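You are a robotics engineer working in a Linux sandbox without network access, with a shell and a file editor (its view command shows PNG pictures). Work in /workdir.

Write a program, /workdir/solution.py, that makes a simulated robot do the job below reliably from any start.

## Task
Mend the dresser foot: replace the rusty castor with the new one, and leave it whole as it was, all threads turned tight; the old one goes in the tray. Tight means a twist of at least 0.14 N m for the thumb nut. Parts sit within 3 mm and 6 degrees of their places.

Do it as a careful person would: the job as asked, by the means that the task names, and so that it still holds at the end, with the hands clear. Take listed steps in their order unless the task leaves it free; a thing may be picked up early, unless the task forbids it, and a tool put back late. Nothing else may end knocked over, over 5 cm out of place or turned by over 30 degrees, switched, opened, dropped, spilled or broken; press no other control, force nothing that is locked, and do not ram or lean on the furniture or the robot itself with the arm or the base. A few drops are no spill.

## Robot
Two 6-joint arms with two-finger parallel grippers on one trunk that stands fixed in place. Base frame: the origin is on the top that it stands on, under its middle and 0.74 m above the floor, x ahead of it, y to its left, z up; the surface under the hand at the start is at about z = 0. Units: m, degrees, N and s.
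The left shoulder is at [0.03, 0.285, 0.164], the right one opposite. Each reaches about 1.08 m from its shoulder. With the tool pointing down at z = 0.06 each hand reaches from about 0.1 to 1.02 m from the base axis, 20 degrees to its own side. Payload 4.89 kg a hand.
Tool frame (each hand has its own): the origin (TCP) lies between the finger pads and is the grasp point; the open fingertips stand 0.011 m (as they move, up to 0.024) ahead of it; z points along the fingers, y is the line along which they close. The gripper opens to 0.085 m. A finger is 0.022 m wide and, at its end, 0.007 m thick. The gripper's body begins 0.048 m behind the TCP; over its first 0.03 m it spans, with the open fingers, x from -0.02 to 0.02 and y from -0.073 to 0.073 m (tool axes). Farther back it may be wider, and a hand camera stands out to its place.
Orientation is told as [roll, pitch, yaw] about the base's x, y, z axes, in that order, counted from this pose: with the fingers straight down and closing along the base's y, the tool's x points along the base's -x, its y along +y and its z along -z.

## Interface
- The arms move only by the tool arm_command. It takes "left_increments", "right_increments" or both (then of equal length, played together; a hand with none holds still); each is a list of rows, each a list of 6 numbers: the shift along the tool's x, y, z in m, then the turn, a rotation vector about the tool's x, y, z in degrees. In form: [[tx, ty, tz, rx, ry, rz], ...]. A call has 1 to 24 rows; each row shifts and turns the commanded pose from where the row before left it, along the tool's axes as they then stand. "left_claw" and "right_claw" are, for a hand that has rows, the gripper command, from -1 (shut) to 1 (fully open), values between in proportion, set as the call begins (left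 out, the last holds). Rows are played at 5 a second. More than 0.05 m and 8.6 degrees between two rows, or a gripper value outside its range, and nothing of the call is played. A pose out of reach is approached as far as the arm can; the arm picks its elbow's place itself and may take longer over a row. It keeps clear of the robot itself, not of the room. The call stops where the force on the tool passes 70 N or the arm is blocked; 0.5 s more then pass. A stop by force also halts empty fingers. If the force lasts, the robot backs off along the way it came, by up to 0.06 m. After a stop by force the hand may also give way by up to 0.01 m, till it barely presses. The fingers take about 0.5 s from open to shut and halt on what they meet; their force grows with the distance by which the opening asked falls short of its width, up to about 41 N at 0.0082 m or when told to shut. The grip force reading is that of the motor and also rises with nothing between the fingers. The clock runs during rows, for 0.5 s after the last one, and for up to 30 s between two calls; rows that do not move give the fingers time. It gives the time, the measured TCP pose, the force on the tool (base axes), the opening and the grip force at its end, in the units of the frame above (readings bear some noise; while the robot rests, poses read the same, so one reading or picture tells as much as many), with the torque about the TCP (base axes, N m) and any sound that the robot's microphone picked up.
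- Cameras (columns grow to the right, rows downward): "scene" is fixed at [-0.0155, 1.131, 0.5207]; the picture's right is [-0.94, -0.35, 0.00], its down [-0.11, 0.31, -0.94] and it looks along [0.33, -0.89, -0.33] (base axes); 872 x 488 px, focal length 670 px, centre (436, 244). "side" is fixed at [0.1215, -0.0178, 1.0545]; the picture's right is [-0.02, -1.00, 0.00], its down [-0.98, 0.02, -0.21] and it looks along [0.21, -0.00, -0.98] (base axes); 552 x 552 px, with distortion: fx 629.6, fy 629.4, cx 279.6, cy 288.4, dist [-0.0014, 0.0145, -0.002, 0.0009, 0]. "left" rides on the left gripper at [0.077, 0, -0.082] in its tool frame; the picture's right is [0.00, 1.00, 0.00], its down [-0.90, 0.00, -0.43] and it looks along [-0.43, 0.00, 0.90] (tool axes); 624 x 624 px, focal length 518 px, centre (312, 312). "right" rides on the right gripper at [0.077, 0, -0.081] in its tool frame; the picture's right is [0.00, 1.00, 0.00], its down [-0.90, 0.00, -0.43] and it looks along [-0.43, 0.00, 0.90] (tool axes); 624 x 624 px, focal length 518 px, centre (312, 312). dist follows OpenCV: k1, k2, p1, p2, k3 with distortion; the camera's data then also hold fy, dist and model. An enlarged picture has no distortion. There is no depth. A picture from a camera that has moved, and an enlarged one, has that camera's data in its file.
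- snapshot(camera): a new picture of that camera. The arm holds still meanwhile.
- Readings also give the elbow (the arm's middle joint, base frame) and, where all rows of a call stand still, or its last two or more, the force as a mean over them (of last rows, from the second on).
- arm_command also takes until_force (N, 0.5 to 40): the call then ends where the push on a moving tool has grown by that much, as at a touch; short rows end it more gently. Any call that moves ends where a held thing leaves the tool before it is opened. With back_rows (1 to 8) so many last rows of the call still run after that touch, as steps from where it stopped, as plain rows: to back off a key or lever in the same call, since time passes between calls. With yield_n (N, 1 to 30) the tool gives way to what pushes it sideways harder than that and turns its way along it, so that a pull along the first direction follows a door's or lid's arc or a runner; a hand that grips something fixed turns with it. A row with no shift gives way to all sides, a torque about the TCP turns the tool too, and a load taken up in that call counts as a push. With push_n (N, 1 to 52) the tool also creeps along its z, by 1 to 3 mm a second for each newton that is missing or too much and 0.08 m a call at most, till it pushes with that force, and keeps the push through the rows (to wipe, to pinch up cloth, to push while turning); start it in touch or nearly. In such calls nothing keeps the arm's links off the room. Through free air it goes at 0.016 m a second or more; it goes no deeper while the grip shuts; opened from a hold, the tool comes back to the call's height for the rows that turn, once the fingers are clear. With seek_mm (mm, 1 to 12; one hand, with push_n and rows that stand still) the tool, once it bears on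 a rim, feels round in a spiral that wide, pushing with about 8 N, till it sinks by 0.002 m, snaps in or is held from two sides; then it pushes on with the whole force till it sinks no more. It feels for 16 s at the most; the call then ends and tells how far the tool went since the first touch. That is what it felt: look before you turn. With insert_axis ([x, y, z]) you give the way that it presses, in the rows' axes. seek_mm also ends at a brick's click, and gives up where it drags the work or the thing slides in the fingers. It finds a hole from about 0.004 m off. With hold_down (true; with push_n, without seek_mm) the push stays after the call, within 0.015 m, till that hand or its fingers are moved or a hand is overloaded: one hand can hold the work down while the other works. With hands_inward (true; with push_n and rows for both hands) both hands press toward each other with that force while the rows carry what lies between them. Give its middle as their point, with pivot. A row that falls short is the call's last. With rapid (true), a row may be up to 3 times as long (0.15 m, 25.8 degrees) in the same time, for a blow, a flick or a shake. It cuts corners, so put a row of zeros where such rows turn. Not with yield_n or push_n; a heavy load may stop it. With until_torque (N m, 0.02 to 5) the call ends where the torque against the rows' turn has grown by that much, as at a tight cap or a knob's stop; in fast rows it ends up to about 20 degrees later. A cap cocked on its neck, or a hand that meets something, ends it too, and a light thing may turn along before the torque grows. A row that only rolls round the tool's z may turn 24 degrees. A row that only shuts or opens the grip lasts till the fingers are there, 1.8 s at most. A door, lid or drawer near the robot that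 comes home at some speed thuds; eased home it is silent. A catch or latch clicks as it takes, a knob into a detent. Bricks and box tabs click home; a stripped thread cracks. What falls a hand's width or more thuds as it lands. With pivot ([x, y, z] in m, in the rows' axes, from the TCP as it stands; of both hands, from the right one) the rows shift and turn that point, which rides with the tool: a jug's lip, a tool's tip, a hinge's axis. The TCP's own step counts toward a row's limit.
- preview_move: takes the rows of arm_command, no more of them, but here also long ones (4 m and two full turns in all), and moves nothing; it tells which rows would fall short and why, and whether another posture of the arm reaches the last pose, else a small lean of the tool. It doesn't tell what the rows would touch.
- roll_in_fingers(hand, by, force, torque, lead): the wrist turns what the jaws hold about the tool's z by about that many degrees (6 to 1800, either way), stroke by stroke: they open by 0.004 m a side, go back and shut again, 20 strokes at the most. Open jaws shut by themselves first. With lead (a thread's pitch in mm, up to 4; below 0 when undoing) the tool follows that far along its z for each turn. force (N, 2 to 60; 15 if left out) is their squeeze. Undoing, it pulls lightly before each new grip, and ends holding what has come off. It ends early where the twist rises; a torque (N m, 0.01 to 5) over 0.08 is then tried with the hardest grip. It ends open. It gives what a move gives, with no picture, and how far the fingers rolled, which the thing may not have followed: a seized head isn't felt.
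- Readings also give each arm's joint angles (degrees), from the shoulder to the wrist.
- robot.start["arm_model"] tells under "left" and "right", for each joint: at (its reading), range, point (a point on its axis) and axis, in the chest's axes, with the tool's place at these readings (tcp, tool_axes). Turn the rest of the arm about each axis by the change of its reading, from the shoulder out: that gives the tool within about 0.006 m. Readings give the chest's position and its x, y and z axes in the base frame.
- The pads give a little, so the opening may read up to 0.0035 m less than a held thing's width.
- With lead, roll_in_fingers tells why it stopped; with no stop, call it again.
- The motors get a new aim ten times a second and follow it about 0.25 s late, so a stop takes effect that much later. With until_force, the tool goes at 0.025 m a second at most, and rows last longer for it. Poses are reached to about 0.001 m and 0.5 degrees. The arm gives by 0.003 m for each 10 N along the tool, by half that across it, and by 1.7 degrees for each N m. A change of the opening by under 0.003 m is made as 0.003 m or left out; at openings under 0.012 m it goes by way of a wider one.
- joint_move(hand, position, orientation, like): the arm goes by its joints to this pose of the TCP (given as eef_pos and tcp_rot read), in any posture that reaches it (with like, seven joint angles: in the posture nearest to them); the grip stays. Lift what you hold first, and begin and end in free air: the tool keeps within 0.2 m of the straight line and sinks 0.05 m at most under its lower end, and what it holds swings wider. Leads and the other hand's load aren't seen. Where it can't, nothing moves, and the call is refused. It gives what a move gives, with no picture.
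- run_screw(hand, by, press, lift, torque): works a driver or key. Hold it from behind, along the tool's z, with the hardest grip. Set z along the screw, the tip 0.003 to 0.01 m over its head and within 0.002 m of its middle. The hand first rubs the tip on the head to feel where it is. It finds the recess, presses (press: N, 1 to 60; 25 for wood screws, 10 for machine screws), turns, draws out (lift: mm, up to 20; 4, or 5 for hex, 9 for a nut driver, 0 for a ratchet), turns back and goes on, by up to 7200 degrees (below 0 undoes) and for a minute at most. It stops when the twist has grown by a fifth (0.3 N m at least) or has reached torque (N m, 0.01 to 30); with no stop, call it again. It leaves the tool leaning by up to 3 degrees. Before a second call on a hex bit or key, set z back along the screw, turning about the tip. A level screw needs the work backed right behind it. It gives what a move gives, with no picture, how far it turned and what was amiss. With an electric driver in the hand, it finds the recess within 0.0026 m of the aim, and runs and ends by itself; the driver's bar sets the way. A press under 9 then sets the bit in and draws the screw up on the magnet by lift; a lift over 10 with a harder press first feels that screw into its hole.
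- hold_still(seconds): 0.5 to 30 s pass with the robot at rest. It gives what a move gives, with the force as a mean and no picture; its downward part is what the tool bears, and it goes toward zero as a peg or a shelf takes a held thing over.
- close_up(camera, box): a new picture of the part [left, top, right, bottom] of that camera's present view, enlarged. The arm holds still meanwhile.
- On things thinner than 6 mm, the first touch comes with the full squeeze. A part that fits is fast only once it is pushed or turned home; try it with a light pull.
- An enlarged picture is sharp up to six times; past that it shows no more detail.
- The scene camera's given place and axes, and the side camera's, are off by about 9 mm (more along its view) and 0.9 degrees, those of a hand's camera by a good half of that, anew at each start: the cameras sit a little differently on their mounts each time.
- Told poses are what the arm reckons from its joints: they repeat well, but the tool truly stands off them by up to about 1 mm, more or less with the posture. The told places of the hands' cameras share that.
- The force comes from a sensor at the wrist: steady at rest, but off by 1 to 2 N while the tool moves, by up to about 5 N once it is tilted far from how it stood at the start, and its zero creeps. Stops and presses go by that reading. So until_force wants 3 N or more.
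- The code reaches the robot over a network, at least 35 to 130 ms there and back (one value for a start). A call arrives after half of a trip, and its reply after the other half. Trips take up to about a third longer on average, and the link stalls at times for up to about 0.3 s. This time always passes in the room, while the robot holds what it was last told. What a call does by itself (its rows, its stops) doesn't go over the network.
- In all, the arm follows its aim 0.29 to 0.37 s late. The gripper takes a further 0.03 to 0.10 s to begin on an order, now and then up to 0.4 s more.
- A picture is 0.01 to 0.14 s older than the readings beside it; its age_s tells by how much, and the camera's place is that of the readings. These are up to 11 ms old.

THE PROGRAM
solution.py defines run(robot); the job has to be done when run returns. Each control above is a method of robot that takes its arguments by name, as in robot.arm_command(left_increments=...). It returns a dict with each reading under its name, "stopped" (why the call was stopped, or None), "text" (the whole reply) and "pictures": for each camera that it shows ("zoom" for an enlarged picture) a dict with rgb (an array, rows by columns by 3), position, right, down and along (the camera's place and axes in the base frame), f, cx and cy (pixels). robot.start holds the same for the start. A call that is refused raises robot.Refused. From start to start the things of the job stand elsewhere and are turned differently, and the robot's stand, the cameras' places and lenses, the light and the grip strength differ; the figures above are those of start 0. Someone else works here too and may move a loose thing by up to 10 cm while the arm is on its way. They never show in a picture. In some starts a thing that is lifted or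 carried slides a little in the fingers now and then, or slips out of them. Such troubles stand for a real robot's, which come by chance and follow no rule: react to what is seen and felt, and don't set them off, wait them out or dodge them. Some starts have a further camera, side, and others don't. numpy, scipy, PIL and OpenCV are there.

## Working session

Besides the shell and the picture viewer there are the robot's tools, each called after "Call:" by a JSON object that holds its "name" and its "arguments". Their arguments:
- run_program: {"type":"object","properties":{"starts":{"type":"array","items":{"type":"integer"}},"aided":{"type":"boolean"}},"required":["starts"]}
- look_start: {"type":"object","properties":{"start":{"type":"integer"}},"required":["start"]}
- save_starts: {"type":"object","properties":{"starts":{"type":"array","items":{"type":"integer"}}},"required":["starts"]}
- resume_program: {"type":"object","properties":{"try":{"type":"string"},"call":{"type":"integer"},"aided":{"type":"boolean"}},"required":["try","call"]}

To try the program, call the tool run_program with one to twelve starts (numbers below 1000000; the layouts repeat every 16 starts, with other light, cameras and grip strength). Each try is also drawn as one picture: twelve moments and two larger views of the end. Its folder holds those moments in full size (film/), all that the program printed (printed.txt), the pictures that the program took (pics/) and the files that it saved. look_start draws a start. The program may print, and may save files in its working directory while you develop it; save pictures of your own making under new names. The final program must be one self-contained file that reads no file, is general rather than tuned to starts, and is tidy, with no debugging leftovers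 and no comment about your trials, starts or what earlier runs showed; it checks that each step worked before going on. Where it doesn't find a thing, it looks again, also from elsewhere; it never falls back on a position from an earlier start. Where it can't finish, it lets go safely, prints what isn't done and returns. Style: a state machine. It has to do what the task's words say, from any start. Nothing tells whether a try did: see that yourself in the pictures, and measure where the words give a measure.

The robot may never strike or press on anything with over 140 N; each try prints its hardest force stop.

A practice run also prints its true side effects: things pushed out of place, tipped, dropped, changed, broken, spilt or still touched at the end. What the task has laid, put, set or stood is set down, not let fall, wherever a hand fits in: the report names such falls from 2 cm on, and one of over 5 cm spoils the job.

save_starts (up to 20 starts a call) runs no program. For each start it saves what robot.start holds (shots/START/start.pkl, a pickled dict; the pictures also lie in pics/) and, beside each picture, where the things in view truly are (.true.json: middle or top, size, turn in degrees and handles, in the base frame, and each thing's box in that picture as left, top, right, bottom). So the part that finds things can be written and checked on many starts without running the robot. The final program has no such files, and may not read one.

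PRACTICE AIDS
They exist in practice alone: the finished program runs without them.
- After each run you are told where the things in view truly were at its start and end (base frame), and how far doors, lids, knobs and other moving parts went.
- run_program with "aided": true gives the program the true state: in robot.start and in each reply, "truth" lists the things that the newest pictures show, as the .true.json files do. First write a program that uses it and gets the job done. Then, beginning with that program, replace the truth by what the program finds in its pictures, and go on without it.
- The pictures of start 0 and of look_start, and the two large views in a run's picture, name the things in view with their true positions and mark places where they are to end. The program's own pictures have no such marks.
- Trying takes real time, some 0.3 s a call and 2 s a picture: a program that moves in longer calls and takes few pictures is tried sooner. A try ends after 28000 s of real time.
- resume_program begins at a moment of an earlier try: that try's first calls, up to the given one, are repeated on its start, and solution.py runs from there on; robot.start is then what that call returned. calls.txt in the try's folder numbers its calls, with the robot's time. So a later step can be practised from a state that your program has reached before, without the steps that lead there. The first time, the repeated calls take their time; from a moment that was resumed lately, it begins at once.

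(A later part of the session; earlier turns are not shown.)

Call:
{"name": "run_program", "arguments": {"starts": [64,65,66,67,68,69,70,71,72,73,74,75], "aided": false}}

```text
start 64: the program ran to its end; ended at 1069 s after 627 calls; force stops 0; side effects: none; picture: runs/028_start64/film.png
truly, at the start (base frame, m): dresser foot middle [0.359, 0.004, 0.04], turned -68.0 degrees; new castor middle [0.213, -0.276, 0.014], turned -32.0 degrees; thumb nut middle [0.392, 0.008, 0.06], turned -68.0 degrees; thumb nut middle [0.296, 0.022, 0.06], turned -68.0 degrees; thumb nut middle [0.332, -0.068, 0.06], turned -68.0 degrees; rusty castor middle [0.353, -0.008, 0.054], turned -68.0 degrees; scrap tray top [0.274, 0.241, 0.013], turned -88.0 degrees; dresser foot leaflet middle [0.652, -0.135, 0.133], turned -87.0 degrees; rusty castor wheel middle [0.331, -0.017, 0.09], turned to -0.0 degrees (shut 0.0, open 360.0); rusty castor fork middle [0.339, -0.013, 0.067], turned to 0.0 degrees (shut 0.0, open 360.0); new castor wheel middle [0.2, -0.296, 0.05], turned to 0.0 degrees (shut 0.0, open 360.0); new castor fork middle [0.205, -0.288, 0.027], turned to -0.0 degrees (shut 0.0, open 360.0); castor work board middle [0.337, -0.002, 0.005], turned -88.0 degrees; tray middle [0.274, 0.241, 0.023], turned -88.0 degrees
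truly, at the end (base frame, m): dresser foot middle [0.36, 0.004, 0.04], turned -69.0 degrees; new castor middle [0.354, -0.008, 0.054], turned -69.0 degrees; thumb nut middle [0.393, 0.007, 0.06], turned -55.0 degrees; thumb nut middle [0.297, 0.021, 0.06], turned 19.0 degrees; thumb nut middle [0.332, -0.069, 0.06], turned -78.0 degrees; rusty castor middle [0.287, 0.244, 0.018], turned -68.0 degrees; scrap tray top [0.275, 0.241, 0.013], turned -88.0 degrees; rusty castor wheel middle [0.264, 0.235, 0.054], turned to -1.7 degrees (shut 0.0, open 360.0); rusty castor fork middle [0.273, 0.238, 0.031], turned to 0.2 degrees (shut 0.0, open 360.0); tray middle [0.275, 0.241, 0.023], turned -88.0 degrees; new castor wheel middle [0.332, -0.017, 0.09], turned to 0.4 degrees (shut 0.0, open 360.0); new castor fork middle [0.34, -0.014, 0.067], turned to 2.6 degrees (shut 0.0, open 360.0); castor work board middle [0.338, -0.003, 0.005], turned -88.0 degrees
truly, parts that move: rusty castor wheel turns from 0 (shut) to 360 (open) degrees: -0 at the start, -1.7 to -0 on the way, -1.7 at the end; rusty castor fork turns from 0 (shut) to 360 (open) degrees: 0 at the start, 0 to 0.3 on the way, 0.2 at the end; new castor wheel turns from 0 (shut) to 360 (open) degrees: 0 at the start, 0 to 0.7 on the way, 0.4 at the end; new castor fork turns from 0 (shut) to 360 (open) degrees: -0 at the start, -0 to 3 on the way, 2.6 at the end
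Done: the new castor is on, its nuts are tight and the old one is in the tray.

start 65: the program ran to its end; ended at 1059 s after 610 calls; force stops 0; side effects: none; picture: runs/028_start65/film.png
truly, at the start (base frame, m): dresser foot middle [0.355, -0.047, 0.04], turned -83.0 degrees; new castor middle [0.266, -0.348, 0.014], turned 94.0 degrees; thumb nut middle [0.388, -0.052, 0.06], turned -83.0 degrees; thumb nut middle [0.299, -0.014, 0.06], turned -83.0 degrees; thumb nut middle [0.311, -0.11, 0.06], turned -83.0 degrees; rusty castor middle [0.347, -0.057, 0.054], turned -83.0 degrees; scrap tray top [0.259, 0.209, 0.013], turned -86.0 degrees; dresser foot leaflet middle [0.656, -0.059, 0.133], turned -87.0 degrees; new castor wheel middle [0.29, -0.347, 0.05], turned to -0.0 degrees (shut 0.0, open 360.0); new castor fork middle [0.281, -0.347, 0.027], turned to -0.0 degrees (shut 0.0, open 360.0); rusty castor wheel middle [0.323, -0.06, 0.09], turned to -0.0 degrees (shut 0.0, open 360.0); rusty castor fork middle [0.332, -0.059, 0.067], turned to 0.0 degrees (shut 0.0, open 360.0); castor work board middle [0.332, -0.031, 0.005], turned -86.0 degrees
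truly, at the end (base frame, m): dresser foot middle [0.351, -0.046, 0.04], turned -83.0 degrees; new castor middle [0.343, -0.056, 0.054], turned -83.0 degrees; thumb nut middle [0.384, -0.051, 0.06], turned -67.0 degrees; thumb nut middle [0.295, -0.013, 0.06], turned 4.0 degrees; thumb nut middle [0.306, -0.109, 0.06], turned -78.0 degrees; rusty castor middle [0.272, 0.21, 0.018], turned -83.0 degrees; scrap tray top [0.26, 0.209, 0.013], turned -86.0 degrees; rusty castor wheel middle [0.248, 0.208, 0.054], turned to -0.5 degrees (shut 0.0, open 360.0); rusty castor fork middle [0.257, 0.208, 0.031], turned to -1.1 degrees (shut 0.0, open 360.0); tray middle [0.26, 0.209, 0.023], turned -86.0 degrees; new castor wheel middle [0.319, -0.058, 0.09], turned to -1.0 degrees (shut 0.0, open 360.0); new castor fork middle [0.328, -0.057, 0.067], turned to -3.8 degrees (shut 0.0, open 360.0); castor work board middle [0.333, -0.031, 0.005], turned -86.0 degrees
truly, parts that move: new castor wheel turns from 0 (shut) to 360 (open) degrees: -0 at the start, -1.7 to -0 on the way, -1 at the end; new castor fork turns from 0 (shut) to 360 (open) degrees: -0 at the start, -3.8 to -0 on the way, -3.8 at the end; rusty castor wheel turns from 0 (shut) to 360 (open) degrees: -0 at the start, -0.5 to 0.1 on the way, -0.5 at the end; rusty castor fork turns from 0 (shut) to 360 (open) degrees: 0 at the start, -1.1 to 0.3 on the way, -1.1 at the end
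Done: the new castor is on, its nuts are tight and the old one is in the tray.

start 66: the program ran to its end; ended at 1074 s after 629 calls; force stops 0; side effects: none; picture: runs/028_start66/film.png
truly, at the start (base frame, m): dresser foot middle [0.341, -0.002, 0.04], turned -88.0 degrees; new castor middle [0.196, -0.285, 0.014], turned 107.0 degrees; thumb nut middle [0.373, -0.009, 0.06], turned -88.0 degrees; thumb nut middle [0.288, 0.036, 0.06], turned -88.0 degrees; thumb nut middle [0.291, -0.061, 0.06], turned -88.0 degrees; rusty castor middle [0.331, -0.011, 0.054], turned -88.0 degrees; scrap tray top [0.286, 0.234, 0.013], turned -91.0 degrees; dresser foot leaflet middle [0.628, 0.034, 0.133], turned -90.0 degrees; rusty castor wheel middle [0.307, -0.012, 0.09], turned to -0.0 degrees (shut 0.0, open 360.0); rusty castor fork middle [0.316, -0.012, 0.067], turned to 0.0 degrees (shut 0.0, open 360.0); tray middle [0.286, 0.234, 0.023], turned -91.0 degrees; castor work board middle [0.339, -0.011, 0.005], turned -91.0 degrees
truly, at the end (base frame, m): dresser foot middle [0.338, -0.002, 0.04], turned -87.0 degrees; new castor middle [0.328, -0.011, 0.054], turned -87.0 degrees; thumb nut middle [0.371, -0.01, 0.06], turned -69.0 degrees; thumb nut middle [0.284, 0.035, 0.06], turned -1.0 degrees; thumb nut middle [0.289, -0.062, 0.06], turned -84.0 degrees; rusty castor middle [0.3, 0.232, 0.018], turned -87.0 degrees; scrap tray top [0.287, 0.234, 0.013], turned -91.0 degrees; rusty castor wheel middle [0.276, 0.231, 0.054], turned to 0.5 degrees (shut 0.0, open 360.0); rusty castor fork middle [0.285, 0.231, 0.031], turned to 0.6 degrees (shut 0.0, open 360.0); tray middle [0.287, 0.234, 0.023], turned -91.0 degrees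; new castor wheel middle [0.304, -0.012, 0.09], turned to 0.7 degrees (shut 0.0, open 360.0); new castor fork middle [0.313, -0.012, 0.067], turned to -3.7 degrees (shut 0.0, open 360.0); castor work board middle [0.339, -0.012, 0.005], turned -91.0 degrees; dresser foot leaflet middle [0.628, 0.034, 0.133], turned -90.0 degrees
truly, parts that move: rusty castor wheel turns from 0 (shut) to 360 (open) degrees: -0 at the start, -0 to 0.5 on the way, 0.5 at the end; rusty castor fork turns from 0 (shut) to 360 (open) degrees: 0 at the start, -0.6 to 0.6 on the way, 0.6 at the end; new castor wheel turns from 0 (shut) to 360 (open) degrees: -0 at the start, -0 to 0.9 on the way, 0.7 at the end; new castor fork turns from 0 (shut) to 360 (open) degrees: 0 at the start, -4.4 to 0 on the way, -3.7 at the end
Done: the new castor is on, its nuts are tight and the old one is in the tray.

start 67: the program ran to its end; ended at 1086 s after 619 calls; force stops 0; side effects: none; picture: runs/028_start67/film.png
truly, at the start (base frame, m): dresser foot middle [0.375, -0.1, 0.04], turned -81.0 degrees; new castor middle [0.179, -0.302, 0.014], turned 105.0 degrees; thumb nut middle [0.408, -0.104, 0.06], turned -81.0 degrees; thumb nut middle [0.318, -0.069, 0.06], turned -81.0 degrees; thumb nut middle [0.332, -0.165, 0.06], turned -81.0 degrees; rusty castor middle [0.366, -0.111, 0.054], turned -81.0 degrees; scrap tray top [0.267, 0.15, 0.013], turned -88.0 degrees; rusty castor wheel middle [0.343, -0.114, 0.09], turned to -0.0 degrees (shut 0.0, open 360.0); dresser foot leaflet middle [0.651, -0.081, 0.133], turned -87.0 degrees; rusty castor fork middle [0.352, -0.113, 0.067], turned to 0.0 degrees (shut 0.0, open 360.0); tray middle [0.267, 0.15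, 0.023], turned -88.0 degrees; castor work board middle [0.332, -0.093, 0.005], turned -88.0 degrees
truly, at the end (base frame, m): dresser foot middle [0.372, -0.098, 0.04], turned -81.0 degrees; new castor middle [0.364, -0.108, 0.054], turned -81.0 degrees; thumb nut middle [0.405, -0.102, 0.06], turned -79.0 degrees; thumb nut middle [0.315, -0.066, 0.06], turned 0.0 degrees; thumb nut middle [0.329, -0.162, 0.06], turned -87.0 degrees; rusty castor middle [0.28, 0.149, 0.018], turned -81.0 degrees; scrap tray top [0.268, 0.149, 0.013], turned -88.0 degrees; rusty castor wheel middle [0.257, 0.145, 0.054], turned to -3.5 degrees (shut 0.0, open 360.0); rusty castor fork middle [0.265, 0.147, 0.031], turned to 0.1 degrees (shut 0.0, open 360.0); tray middle [0.268, 0.149, 0.023], turned -88.0 degrees; new castor wheel middle [0.34, -0.111, 0.09], turned to 0.4 degrees (shut 0.0, open 360.0); new castor fork middle [0.349, -0.11, 0.067], turned to -0.9 degrees (shut 0.0, open 360.0); castor work board middle [0.332, -0.093, 0.005], turned -88.0 degrees
truly, parts that move: rusty castor wheel turns from 0 (shut) to 360 (open) degrees: -0 at the start, -3.5 to -0 on the way, -3.5 at the end; rusty castor fork turns from 0 (shut) to 360 (open) degrees: 0 at the start, 0 to 0.2 on the way, 0.1 at the end; new castor wheel turns from 0 (shut) to 360 (open) degrees: -0 at the start, -0 to 0.4 on the way, 0.4 at the end; new castor fork turns from 0 (shut) to 360 (open) degrees: -0 at the start, -2.9 to 0.4 on the way, -0.9 at the end
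Done: the new castor is on, its nuts are tight and the old one is in the tray.

start 68: the program ran to its end; ended at 1118 s after 636 calls; force stops 0; side effects: none; picture: runs/028_start68/film.png
truly, at the start (base frame, m): dresser foot middle [0.405, 0.126, 0.04], turned -80.0 degrees; new castor middle [0.231, -0.137, 0.014], turned -82.0 degrees; thumb nut middle [0.438, 0.122, 0.06], turned -80.0 degrees; thumb nut middle [0.347, 0.155, 0.06], turned -80.0 degrees; thumb nut middle [0.364, 0.06, 0.06], turned -80.0 degrees; rusty castor middle [0.396, 0.115, 0.054], turned -80.0 degrees; scrap tray top [0.269, 0.361, 0.013], turned -85.0 degrees; dresser foot leaflet middle [0.67, 0.083, 0.133], turned -90.0 degrees; rusty castor wheel middle [0.373, 0.111, 0.09], turned to -0.0 degrees (shut 0.0, open 360.0); rusty castor fork middle [0.382, 0.112, 0.067], turned to 0.0 degrees (shut 0.0, open 360.0); tray middle [0.269, 0.361, 0.023], turned -85.0 degrees; castor work board middle [0.345, 0.122, 0.005], turned -85.0 degrees; new castor wheel middle [0.207, -0.141, 0.05], turned to 0.0 degrees (shut 0.0, open 360.0)
truly, at the end (base frame, m): dresser foot middle [0.398, 0.126, 0.04], turned -80.0 degrees; new castor middle [0.389, 0.115, 0.054], turned -80.0 degrees; thumb nut middle [0.431, 0.123, 0.06], turned -44.0 degrees; thumb nut middle [0.34, 0.156, 0.06], turned 10.0 degrees; thumb nut middle [0.356, 0.06, 0.06], turned -72.0 degrees; rusty castor middle [0.282, 0.363, 0.018], turned -80.0 degrees; scrap tray top [0.269, 0.361, 0.013], turned -85.0 degrees; rusty castor wheel middle [0.258, 0.359, 0.054], turned to -2.0 degrees (shut 0.0, open 360.0); rusty castor fork middle [0.267, 0.361, 0.031], turned to 0.1 degrees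 (shut 0.0, open 360.0); tray middle [0.269, 0.361, 0.023], turned -85.0 degrees; new castor wheel middle [0.366, 0.111, 0.09], turned to -2.5 degrees (shut 0.0, open 360.0); new castor fork middle [0.375, 0.113, 0.067], turned to 0.1 degrees (shut 0.0, open 360.0); castor work board middle [0.345, 0.122, 0.005], turned -85.0 degrees
truly, parts that move: rusty castor wheel turns from 0 (shut) to 360 (open) degrees: -0 at the start, -2 to -0 on the way, -2 at the end; rusty castor fork turns from 0 (shut) to 360 (open) degrees: 0 at the start, -0.3 to 0.1 on the way, 0.1 at the end; new castor wheel turns from 0 (shut) to 360 (open) degrees: 0 at the start, -2.6 to 0 on the way, -2.5 at the end; new castor fork turns from 0 (shut) to 360 (open) degrees: -0 at the start, -0 to 0.3 on the way, 0.1 at the end
Done: the new castor is on, its nuts are tight and the old one is in the tray.

start 69: the program ran to its end; ended at 1101 s after 634 calls; force stops 0; side effects: none; picture: runs/028_start69/film.png
truly, at the start (base frame, m): dresser foot middle [0.35, 0.027, 0.04], turned -86.0 degrees; new castor middle [0.209, -0.25, 0.014], turned 170.0 degrees; thumb nut middle [0.383, 0.02, 0.06], turned -86.0 degrees; thumb nut middle [0.295, 0.063, 0.06], turned -86.0 degrees; thumb nut middle [0.302, -0.034, 0.06], turned -86.0 degrees; rusty castor middle [0.341, 0.018, 0.054], turned -86.0 degrees; scrap tray top [0.28, 0.264, 0.013], turned -90.0 degrees; dresser foot leaflet middle [0.662, 0.003, 0.133], turned -91.0 degrees; rusty castor wheel middle [0.317, 0.016, 0.09], turned to -0.0 degrees (shut 0.0, open 360.0); rusty castor fork middle [0.326, 0.016, 0.067], turned to 0.0 degrees (shut 0.0, open 360.0); castor work board middle [0.334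, 0.018, 0.005], turned -90.0 degrees; tray middle [0.28, 0.264, 0.023], turned -90.0 degrees; new castor wheel middle [0.213, -0.226, 0.05], turned to -0.0 degrees (shut 0.0, open 360.0); new castor fork middle [0.212, -0.235, 0.027], turned to 0.0 degrees (shut 0.0, open 360.0)
truly, at the end (base frame, m): dresser foot middle [0.348, 0.031, 0.04], turned -86.0 degrees; new castor middle [0.339, 0.022, 0.054], turned -86.0 degrees; thumb nut middle [0.381, 0.025, 0.06], turned -12.0 degrees; thumb nut middle [0.294, 0.067, 0.06], turned 1.0 degrees; thumb nut middle [0.3, -0.029, 0.06], turned -93.0 degrees; rusty castor middle [0.296, 0.268, 0.018], turned -86.0 degrees; scrap tray top [0.28, 0.263, 0.013], turned -90.0 degrees; rusty castor wheel middle [0.272, 0.267, 0.054], turned to -4.5 degrees (shut 0.0, open 360.0); rusty castor fork middle [0.281, 0.267, 0.031], turned to -1.4 degrees (shut 0.0, open 360.0); tray middle [0.28, 0.263, 0.023], turned -90.0 degrees; new castor wheel middle [0.315, 0.02, 0.09], turned to 1.5 degrees (shut 0.0, open 360.0); new castor fork middle [0.324, 0.021, 0.067], turned to 4.6 degrees (shut 0.0, open 360.0); castor work board middle [0.334, 0.018, 0.005], turned -90.0 degrees
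truly, parts that move: rusty castor wheel turns from 0 (shut) to 360 (open) degrees: -0 at the start, -4.5 to -0 on the way, -4.5 at the end; rusty castor fork turns from 0 (shut) to 360 (open) degrees: 0 at the start, -2.2 to 0 on the way, -1.4 at the end; new castor wheel turns from 0 (shut) to 360 (open) degrees: -0 at the start, -0 to 1.7 on the way, 1.5 at the end; new castor fork turns from 0 (shut) to 360 (open) degrees: 0 at the start, -0.1 to 4.6 on the way, 4.6 at the end
Done: the new castor is on, its nuts are tight and the old one is in the tray.

start 70: the program ran to its end; ended at 1070 s after 620 calls; force stops 0; side effects: none; picture: runs/028_start70/film.png
truly, at the start (base frame, m): dresser foot middle [0.324, -0.046, 0.04], turned -74.0 degrees; new castor middle [0.263, -0.314, 0.014], turned -68.0 degrees; thumb nut middle [0.357, -0.046, 0.06], turned -74.0 degrees; thumb nut middle [0.263, -0.023, 0.06], turned -74.0 degrees; thumb nut middle [0.29, -0.116, 0.06], turned -74.0 degrees; rusty castor middle [0.317, -0.058, 0.054], turned -74.0 degrees; scrap tray top [0.26, 0.203, 0.013], turned -88.0 degrees; rusty castor wheel middle [0.294, -0.065, 0.09], turned to -0.0 degrees (shut 0.0, open 360.0); rusty castor fork middle [0.303, -0.062, 0.067], turned to 0.0 degrees (shut 0.0, open 360.0); dresser foot leaflet middle [0.659, -0.118, 0.133], turned -91.0 degrees; castor work board middle [0.325, -0.04, 0.005], turned -88.0 degrees; tray middle [0.26, 0.203, 0.023], turned -88.0 degrees
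truly, at the end (base frame, m): dresser foot middle [0.321, -0.043, 0.04], turned -74.0 degrees; new castor middle [0.314, -0.055, 0.054], turned -74.0 degrees; thumb nut middle [0.354, -0.042, 0.06], turned -2.0 degrees; thumb nut middle [0.26, -0.019, 0.06], turned -1.0 degrees; thumb nut middle [0.287, -0.112, 0.06], turned -70.0 degrees; rusty castor middle [0.278, 0.21, 0.018], turned -73.0 degrees; scrap tray top [0.261, 0.202, 0.013], turned -88.0 degrees; rusty castor wheel middle [0.255, 0.203, 0.054], turned to -0.9 degrees (shut 0.0, open 360.0); rusty castor fork middle [0.263, 0.206, 0.031], turned to 2.1 degrees (shut 0.0, open 360.0); tray middle [0.261, 0.202, 0.023], turned -88.0 degrees; new castor wheel middle [0.291, -0.061, 0.09], turned to -0.1 degrees (shut 0.0, open 360.0); new castor fork middle [0.299, -0.059, 0.067], turned to -0.5 degrees (shut 0.0, open 360.0); castor work board middle [0.326, -0.04, 0.005], turned -88.0 degrees
truly, parts that move: rusty castor wheel turns from 0 (shut) to 360 (open) degrees: -0 at the start, -0.9 to -0 on the way, -0.9 at the end; rusty castor fork turns from 0 (shut) to 360 (open) degrees: 0 at the start, 0 to 2.1 on the way, 2.1 at the end; new castor wheel turns from 0 (shut) to 360 (open) degrees: -0 at the start, -0.1 to -0 on the way, -0.1 at the end; new castor fork turns from 0 (shut) to 360 (open) degrees: -0 at the start, -0.6 to 0.1 on the way, -0.5 at the end
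Done: the new castor is on, its nuts are tight and the old one is in the tray.

start 71: the program ran to its end; ended at 1220 s after 674 calls; force stops 0; side effects: none; picture: runs/028_start71/film.png
truly, at the start (base frame, m): dresser foot middle [0.339, 0.004, 0.04], turned -83.0 degrees; new castor middle [0.19, -0.235, 0.014], turned 106.0 degrees; thumb nut middle [0.372, -0.001, 0.06], turned -83.0 degrees; thumb nut middle [0.282, 0.037, 0.06], turned -83.0 degrees; thumb nut middle [0.294, -0.059, 0.06], turned -83.0 degrees; rusty castor middle [0.33, -0.006, 0.054], turned -83.0 degrees; scrap tray top [0.275, 0.243, 0.013], turned -90.0 degrees; dresser foot leaflet middle [0.619, -0.033, 0.133], turned -90.0 degrees
truly, at the end (base frame, m): dresser foot middle [0.335, 0.003, 0.04], turned -84.0 degrees; new castor middle [0.326, -0.007, 0.054], turned -84.0 degrees; thumb nut middle [0.368, -0.003, 0.06], turned -74.0 degrees; thumb nut middle [0.279, 0.036, 0.06], turned 5.0 degrees; thumb nut middle [0.29, -0.06, 0.06], turned -85.0 degrees; rusty castor middle [0.289, 0.247, 0.018], turned -83.0 degrees; scrap tray top [0.276, 0.242, 0.013], turned -90.0 degrees; rusty castor wheel middle [0.265, 0.244, 0.054], turned to -1.5 degrees (shut 0.0, open 360.0); rusty castor fork middle [0.274, 0.245, 0.031], turned to -0.2 degrees (shut 0.0, open 360.0); tray middle [0.276, 0.242, 0.023], turned -90.0 degrees; new castor wheel middle [0.302, -0.009, 0.09], turned to -0.5 degrees (shut 0.0, open 360.0); new castor fork middle [0.311, -0.009, 0.067], turned to -0.4 degrees (shut 0.0, open 360.0); castor work board middle [0.332, -0.002, 0.005], turned -90.0 degrees
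truly, parts that move: rusty castor wheel turns from 0 (shut) to 360 (open) degrees: -0 at the start, -1.5 to -0 on the way, -1.5 at the end; rusty castor fork turns from 0 (shut) to 360 (open) degrees: 0 at the start, -0.6 to 0 on the way, -0.2 at the end; new castor wheel turns from 0 (shut) to 360 (open) degrees: -0 at the start, -0.5 to -0 on the way, -0.5 at the end; new castor fork turns from 0 (shut) to 360 (open) degrees: -0 at the start, -2.3 to 0.9 on the way, -0.4 at the end
Trouble in seat_castor: the load does not come all the way down.
Done: the new castor is on, its nuts are tight and the old one is in the tray.

start 72: the program ran to its end; ended at 1086 s after 636 calls; force stops 0; side effects: none; picture: runs/028_start72/film.png
truly, at the start (base frame, m): dresser foot middle [0.396, -0.021, 0.04], turned -96.0 degrees; new castor middle [0.219, -0.249, 0.014], turned 61.0 degrees; thumb nut middle [0.427, -0.033, 0.06], turned -96.0 degrees; thumb nut middle [0.349, 0.024, 0.06], turned -96.0 degrees; thumb nut middle [0.338, -0.072, 0.06], turned -96.0 degrees; rusty castor middle [0.385, -0.029, 0.054], turned -96.0 degrees; scrap tray top [0.292, 0.229, 0.013], turned -90.0 degrees; dresser foot leaflet middle [0.638, 0.043, 0.133], turned -89.0 degrees; rusty castor wheel middle [0.361, -0.026, 0.09], turned to -0.0 degrees (shut 0.0, open 360.0); rusty castor fork middle [0.37, -0.027, 0.067], turned to 0.0 degrees (shut 0.0, open 360.0); castor work board middle [0.346, -0.016, 0.005], turned -90.0 degrees; tray middle [0.292, 0.229, 0.023], turned -90.0 degrees
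truly, at the end (base frame, m): dresser foot middle [0.394, -0.018, 0.04], turned -97.0 degrees; new castor middle [0.383, -0.026, 0.054], turned -97.0 degrees; thumb nut middle [0.425, -0.031, 0.06], turned -90.0 degrees; thumb nut middle [0.347, 0.027, 0.06], turned -8.0 degrees; thumb nut middle [0.336, -0.069, 0.06], turned -106.0 degrees; rusty castor middle [0.308, 0.226, 0.018], turned -96.0 degrees; scrap tray top [0.293, 0.229, 0.013], turned -90.0 degrees; rusty castor wheel middle [0.285, 0.228, 0.054], turned to -2.5 degrees (shut 0.0, open 360.0); rusty castor fork middle [0.294, 0.227, 0.031], turned to 0.1 degrees (shut 0.0, open 360.0); tray middle [0.293, 0.229, 0.023], turned -90.0 degrees; new castor wheel middle [0.359, -0.023, 0.09], turned to 1.6 degrees (shut 0.0, open 360.0); new castor fork middle [0.368, -0.024, 0.067], turned to -1.2 degrees (shut 0.0, open 360.0); castor work board middle [0.347, -0.017, 0.005], turned -90.0 degrees; dresser foot leaflet middle [0.638, 0.043, 0.133], turned -89.0 degrees
truly, parts that move: rusty castor wheel turns from 0 (shut) to 360 (open) degrees: -0 at the start, -2.5 to -0 on the way, -2.5 at the end; rusty castor fork turns from 0 (shut) to 360 (open) degrees: 0 at the start, -0.7 to 0.1 on the way, 0.1 at the end; new castor wheel turns from 0 (shut) to 360 (open) degrees: -0 at the start, -0 to 1.6 on the way, 1.6 at the end; new castor fork turns from 0 (shut) to 360 (open) degrees: 0 at the start, -2.4 to 1 on the way, -1.2 at the end
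Done: the new castor is on, its nuts are tight and the old one is in the tray.

start 73: the program ran to its end; ended at 1142 s after 656 calls; force stops 0; side effects: none; picture: runs/028_start73/film.png
truly, at the start (base frame, m): dresser foot middle [0.31, 0.047, 0.04], turned -100.0 degrees; new castor middle [0.208, -0.206, 0.014], turned 139.0 degrees; thumb nut middle [0.34, 0.032, 0.06], turned -100.0 degrees; thumb nut middle [0.265, 0.095, 0.06], turned -100.0 degrees; thumb nut middle [0.249, -0.001, 0.06], turned -100.0 degrees; rusty castor middle [0.298, 0.04, 0.054], turned -100.0 degrees; scrap tray top [0.313, 0.303, 0.013], turned -92.0 degrees; dresser foot leaflet middle [0.659, 0.031, 0.133], turned -90.0 degrees; rusty castor wheel middle [0.275, 0.044, 0.09], turned to -0.0 degrees (shut 0.0, open 360.0); rusty castor fork middle [0.284, 0.042, 0.067], turned to 0.0 degrees (shut 0.0, open 360.0); castor work board middle [0.359, 0.057, 0.005], turned -92.0 degrees; new castor wheel middle [0.223, -0.188, 0.05], turned to 0.0 degrees (shut 0.0, open 360.0); new castor fork middle [0.217, -0.195, 0.027], turned to 0.0 degrees (shut 0.0, open 360.0)
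truly, at the end (base frame, m): dresser foot middle [0.307, 0.049, 0.04], turned -100.0 degrees; new castor middle [0.295, 0.042, 0.054], turned -101.0 degrees; thumb nut middle [0.337, 0.034, 0.06], turned -36.0 degrees; thumb nut middle [0.263, 0.097, 0.06], turned -13.0 degrees; thumb nut middle [0.245, 0.002, 0.06], turned -106.0 degrees; rusty castor middle [0.331, 0.305, 0.018], turned -74.0 degrees; scrap tray top [0.313, 0.303, 0.013], turned -92.0 degrees; rusty castor wheel middle [0.308, 0.303, 0.054], turned to 0.6 degrees (shut 0.0, open 360.0); rusty castor fork middle [0.316, 0.301, 0.031], turned to -26.3 degrees (shut 0.0, open 360.0); tray middle [0.313, 0.303, 0.023], turned -92.0 degrees; new castor wheel middle [0.273, 0.049, 0.09], turned to -0.5 degrees (shut 0.0, open 360.0); new castor fork middle [0.281, 0.045, 0.067], turned to -13.4 degrees (shut 0.0, open 360.0); castor work board middle [0.36, 0.056, 0.005], turned -92.0 degrees
truly, parts that move: rusty castor wheel turns from 0 (shut) to 360 (open) degrees: -0 at the start, -4.5 to 0.7 on the way, 0.6 at the end; rusty castor fork turns from 0 (shut) to 360 (open) degrees: 0 at the start, -26.3 to 0 on the way, -26.3 at the end; new castor wheel turns from 0 (shut) to 360 (open) degrees: 0 at the start, -0.5 to 0 on the way, -0.5 at the end; new castor fork turns from 0 (shut) to 360 (open) degrees: 0 at the start, -13.6 to 0.7 on the way, -13.4 at the end
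Trouble in put_in_tray: the castor catches on its way.
Trouble in bring_to_foot: the castor catches on its way.
Done: the new castor is on, its nuts are tight and the old one is in the tray.

start 74: the program ran to its end; ended at 1102 s after 627 calls; force stops 0; side effects: none; picture: runs/028_start74/film.png
truly, at the start (base frame, m): dresser foot middle [0.278, -0.001, 0.04], turned -84.0 degrees; new castor middle [0.203, -0.272, 0.014], turned 107.0 degrees; thumb nut middle [0.31, -0.007, 0.06], turned -84.0 degrees; thumb nut middle [0.222, 0.032, 0.06], turned -84.0 degrees; thumb nut middle [0.232, -0.064, 0.06], turned -84.0 degrees; rusty castor middle [0.269, -0.011, 0.054], turned -84.0 degrees; scrap tray top [0.271, 0.248, 0.013], turned -90.0 degrees; dresser foot leaflet middle [0.612, -0.065, 0.133], turned -90.0 degrees; tray middle [0.271, 0.248, 0.023], turned -90.0 degrees; castor work board middle [0.325, 0.003, 0.005], turned -90.0 degrees; rusty castor wheel middle [0.245, -0.014, 0.09], turned to -0.0 degrees (shut 0.0, open 360.0); rusty castor fork middle [0.254, -0.013, 0.067], turned to 0.0 degrees (shut 0.0, open 360.0)
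truly, at the end (base frame, m): dresser foot middle [0.276, -0.001, 0.04], turned -83.0 degrees; new castor middle [0.268, -0.012, 0.054], turned -83.0 degrees; thumb nut middle [0.309, -0.007, 0.06], turned -69.0 degrees; thumb nut middle [0.22, 0.032, 0.06], turned 3.0 degrees; thumb nut middle [0.231, -0.065, 0.06], turned -86.0 degrees; rusty castor middle [0.281, 0.25, 0.018], turned -83.0 degrees; scrap tray top [0.271, 0.247, 0.013], turned -90.0 degrees; rusty castor wheel middle [0.257, 0.248, 0.054], turned to -0.3 degrees (shut 0.0, open 360.0); rusty castor fork middle [0.266, 0.249, 0.031], turned to -1.5 degrees (shut 0.0, open 360.0); tray middle [0.271, 0.247, 0.023], turned -90.0 degrees; new castor wheel middle [0.244, -0.014, 0.09], turned to 0.3 degrees (shut 0.0, open 360.0); new castor fork middle [0.253, -0.013, 0.067], turned to -3.2 degrees (shut 0.0, open 360.0); castor work board middle [0.326, 0.002, 0.005], turned -90.0 degrees
truly, parts that move: rusty castor wheel turns from 0 (shut) to 360 (open) degrees: -0 at the start, -0.3 to 0.1 on the way, -0.3 at the end; rusty castor fork turns from 0 (shut) to 360 (open) degrees: 0 at the start, -1.6 to 0 on the way, -1.5 at the end; new castor wheel turns from 0 (shut) to 360 (open) degrees: 0 at the start, 0 to 0.3 on the way, 0.3 at the end; new castor fork turns from 0 (shut) to 360 (open) degrees: 0 at the start, -3.5 to 0.1 on the way, -3.2 at the end
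Done: the new castor is on, its nuts are tight and the old one is in the tray.

start 75: the program ran to its end; ended at 1102 s after 629 calls; force stops 0; side effects: none; picture: runs/028_start75/film.png
truly, at the start (base frame, m): dresser foot middle [0.314, 0.075, 0.04], turned -101.0 degrees; new castor middle [0.199, -0.195, 0.014], turned 119.0 degrees; thumb nut middle [0.344, 0.061, 0.06], turned -101.0 degrees; thumb nut middle [0.271, 0.124, 0.06], turned -101.0 degrees; thumb nut middle [0.253, 0.029, 0.06], turned -101.0 degrees; rusty castor middle [0.303, 0.068, 0.054], turned -101.0 degrees; scrap tray top [0.254, 0.332, 0.013], turned -91.0 degrees; dresser foot leaflet middle [0.637, 0.189, 0.133], turned -89.0 degrees; tray middle [0.254, 0.332, 0.023], turned -91.0 degrees
truly, at the end (base frame, m): dresser foot middle [0.314, 0.076, 0.04], turned -100.0 degrees; new castor middle [0.302, 0.069, 0.054], turned -100.0 degrees; thumb nut middle [0.344, 0.061, 0.06], turned -26.0 degrees; thumb nut middle [0.27, 0.124, 0.06], turned -12.0 degrees; thumb nut middle [0.253, 0.028, 0.06], turned -109.0 degrees; rusty castor middle [0.268, 0.327, 0.018], turned -100.0 degrees; scrap tray top [0.254, 0.332, 0.013], turned -91.0 degrees; rusty castor wheel middle [0.244, 0.332, 0.054], turned to -4.1 degrees (shut 0.0, open 360.0); rusty castor fork middle [0.253, 0.33, 0.031], turned to -0.9 degrees (shut 0.0, open 360.0); tray middle [0.254, 0.332, 0.023], turned -91.0 degrees; new castor wheel middle [0.279, 0.074, 0.09], turned to 0.8 degrees (shut 0.0, open 360.0); new castor fork middle [0.288, 0.071, 0.067], turned to -3.7 degrees (shut 0.0, open 360.0); castor work board middle [0.305, 0.086, 0.005], turned -91.0 degrees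; dresser foot leaflet middle [0.637, 0.189, 0.133], turned -89.0 degrees
truly, parts that move: rusty castor wheel turns from 0 (shut) to 360 (open) degrees: -0 at the start, -4.1 to 0.1 on the way, -4.1 at the end; rusty castor fork turns from 0 (shut) to 360 (open) degrees: 0 at the start, -0.9 to 0.2 on the way, -0.9 at the end; new castor wheel turns from 0 (shut) to 360 (open) degrees: -0 at the start, -0 to 0.9 on the way, 0.8 at the end; new castor fork turns from 0 (shut) to 360 (open) degrees: 0 at the start, -4.1 to 0.1 on the way, -3.7 at the end
Done: the new castor is on, its nuts are tight and the old one is in the tray.
```

View /workdir/runs/028_start71/film.png

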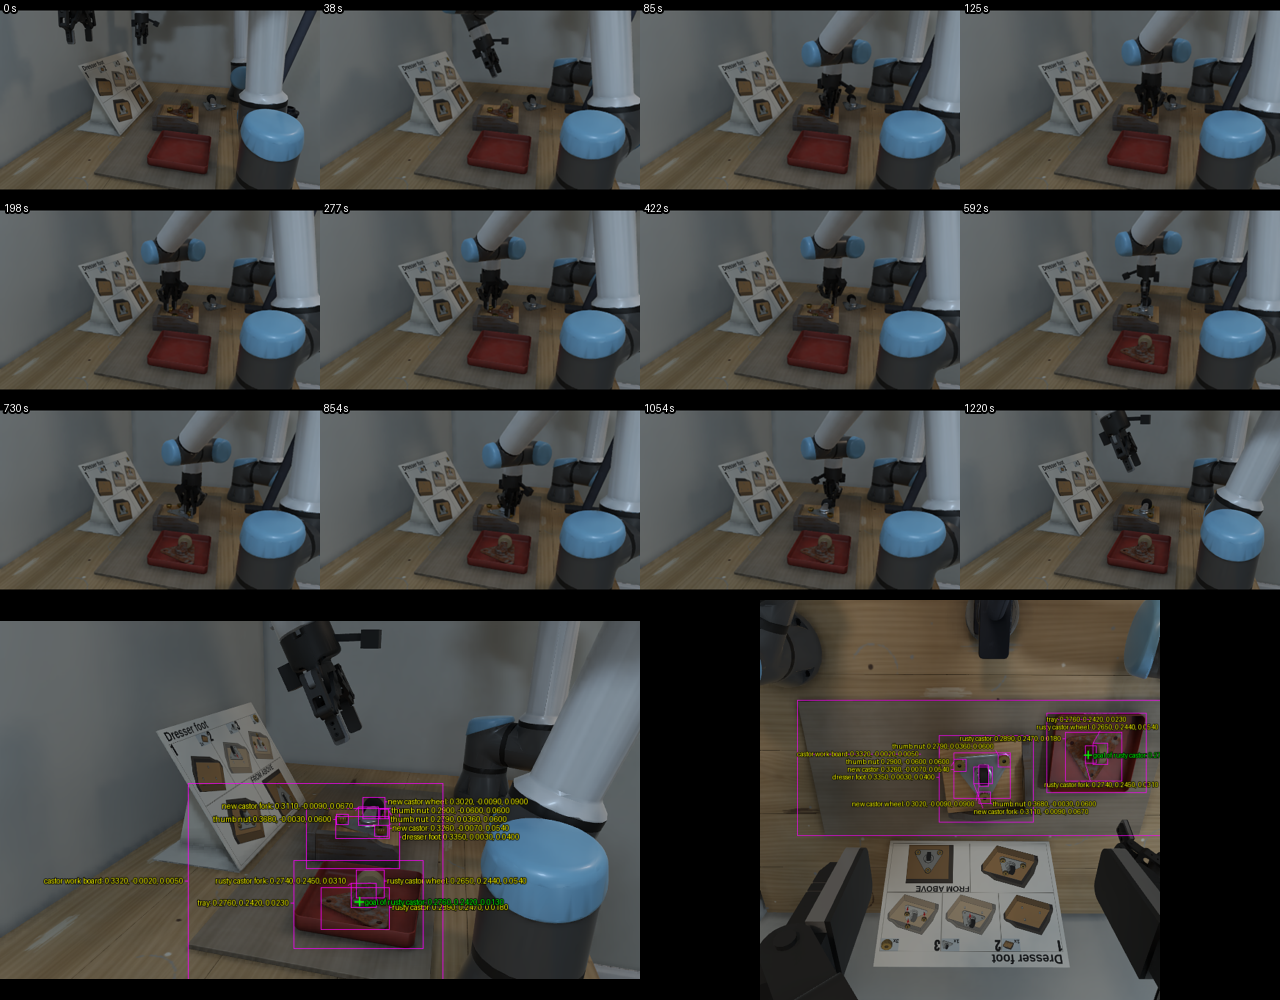

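View /workdir/runs/028_start73/film.png

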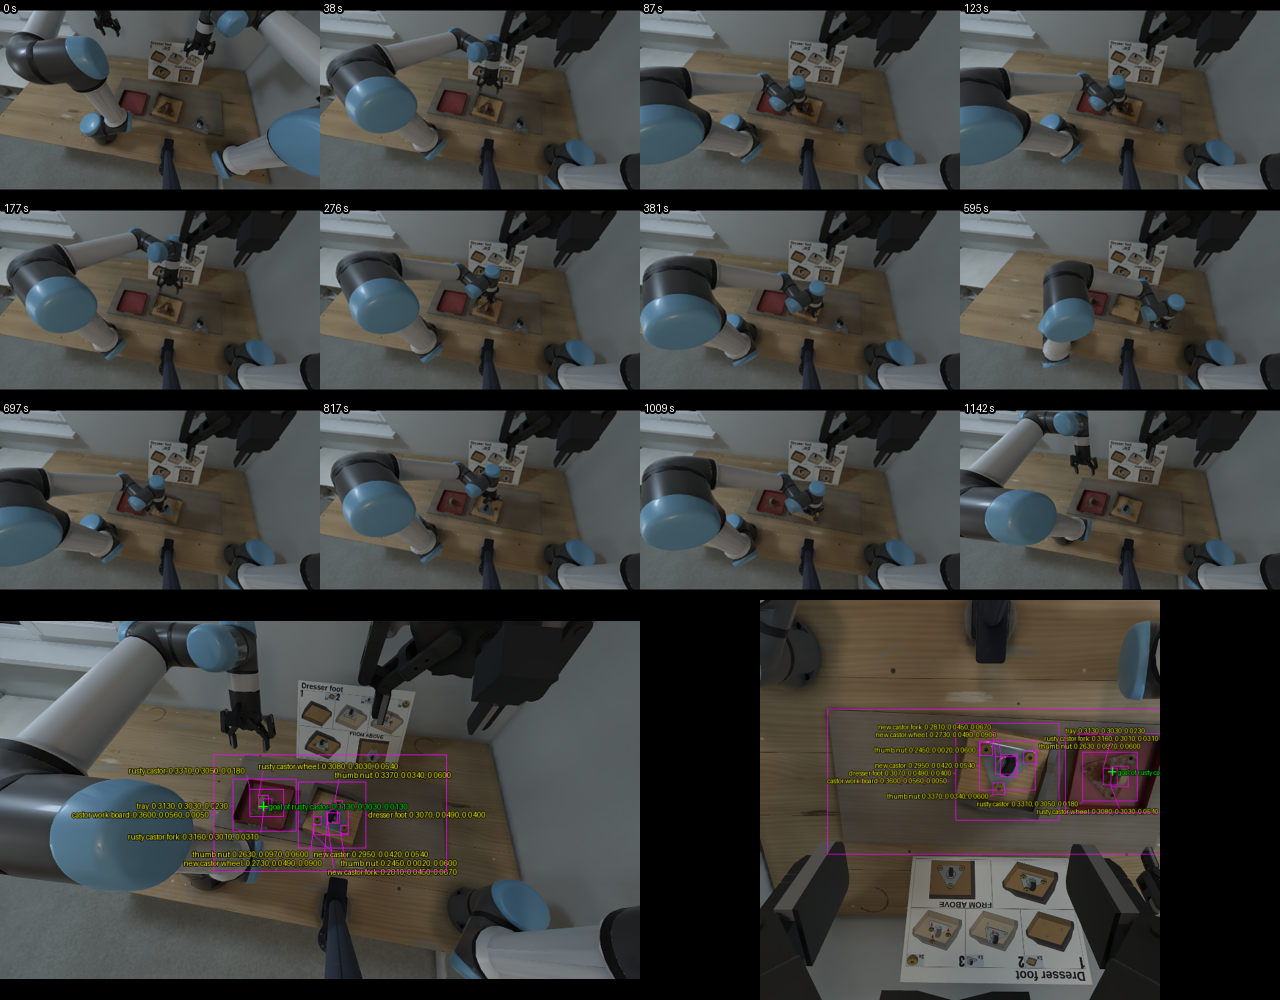

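```bash
cd /workdir; cmp solution.py /tmp/final_028.py && echo "solution is the tested build"; ls runs/028_start73; for s in 64 65 66 67 68 69 70 71 72 73 74 75; do echo "== $s"; cat runs/028_start$s/printed.txt; done; head -c 1500 runs/028_start73/calls.txt; echo; tail -n 12 runs/028_start73/calls.txt | cut -c1-260
```

```text
solution is the tested build
calls.txt
film
film.png
pics
printed.txt
solution.py
== 64
Done: the new castor is on, its nuts are tight and the old one is in the tray.
== 65
Done: the new castor is on, its nuts are tight and the old one is in the tray.
== 66
Done: the new castor is on, its nuts are tight and the old one is in the tray.
== 67
Done: the new castor is on, its nuts are tight and the old one is in the tray.
== 68
Done: the new castor is on, its nuts are tight and the old one is in the tray.
== 69
Done: the new castor is on, its nuts are tight and the old one is in the tray.
== 70
Done: the new castor is on, its nuts are tight and the old one is in the tray.
== 71
Trouble in seat_castor: the load does not come all the way down.
Done: the new castor is on, its nuts are tight and the old one is in the tray.
== 72
Done: the new castor is on, its nuts are tight and the old one is in the tray.
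== 73
Trouble in put_in_tray: the castor catches on its way.
Trouble in bring_to_foot: the castor catches on its way.
Done: the new castor is on, its nuts are tight and the old one is in the tray.
== 74
Done: the new castor is on, its nuts are tight and the old one is in the tray.
== 75
Done: the new castor is on, its nuts are tight and the old one is in the tray.
1 1.0 s arm_command
2 2.9 s arm_command
3 3.8 s arm_command
4 5.8 s arm_command
5 7.7 s arm_command
6 9.6 s arm_command
7 9.7 s preview_move
8 11.6 s arm_command
9 12.5 s arm_command
10 12.6 s snapshot
11 12.8 s preview_move
12 14.2 s arm_command
13 15.1 s arm_command
14 15.1 s snapshot
15 15.3 s preview_move
16 19.2 s arm_command
17 20.1 s arm_command
18 20.2 s snapshot
19 20.4 s preview_move
20 23.3 s arm_command
21 24.2 s arm_command
22 24.3 s snapshot
23 24.4 s preview_move
24 27.4 s arm_command
25 28.3 s arm_command
26 28.4 s snapshot
27 28.5 s preview_move
28 31.4 s arm_command
29 32.4 s arm_command
30 32.4 s snapshot
31 32.7 s preview_move
32 38.2 s arm_command
33 39.2 s arm_command
34 39.2 s snapshot
35 44.7 s arm_command
36 45.8 s arm_command
37 46.8 s arm_command
38 46.8 s snapshot
39 47.8 s arm_command
40 49.1 s arm_command
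41 51.2 s arm_command
42 53.1 s arm_command
43 55.0 s arm_command
44 57.0 s arm_command
45 58.9 s arm_command
46 60.8 s arm_command
47 62.7 s arm_command
48 64.7 s arm_command
49 66.8 s arm_command
50 69.1 s arm_command
51 71.0 s arm_command
52 73.4 s arm_command
53 75.3 s arm_command
54 77.5 s arm_command
55 79.4 s arm_command
56 81.3 s arm_command
57 83.2 s arm_command
58 85.2 s arm_command
59 87.5 s arm_command
60 89.4 s arm_command
61 91.3 s arm_command
62 93.3 s arm_command
63 95.2 s arm_command
64 97.1 s arm_command
65 99.0 s arm_command
66 100.8 s arm_command
67 102.7 s arm_command
68 104.6 s arm_command
69 106.5 s arm_command
70 108.6 s 
645 1116.4 s snapshot
646 1116.5 s preview_move
647 1120.4 s arm_command
648 1121.3 s arm_command
649 1121.3 s snapshot
650 1134.8 s preview_move
651 1138.7 s arm_command
652 1139.6 s arm_command
653 1139.7 s snapshot
654 1140.8 s arm_command
655 1140.9 s snapshot
656 1142.4 s arm_command
```

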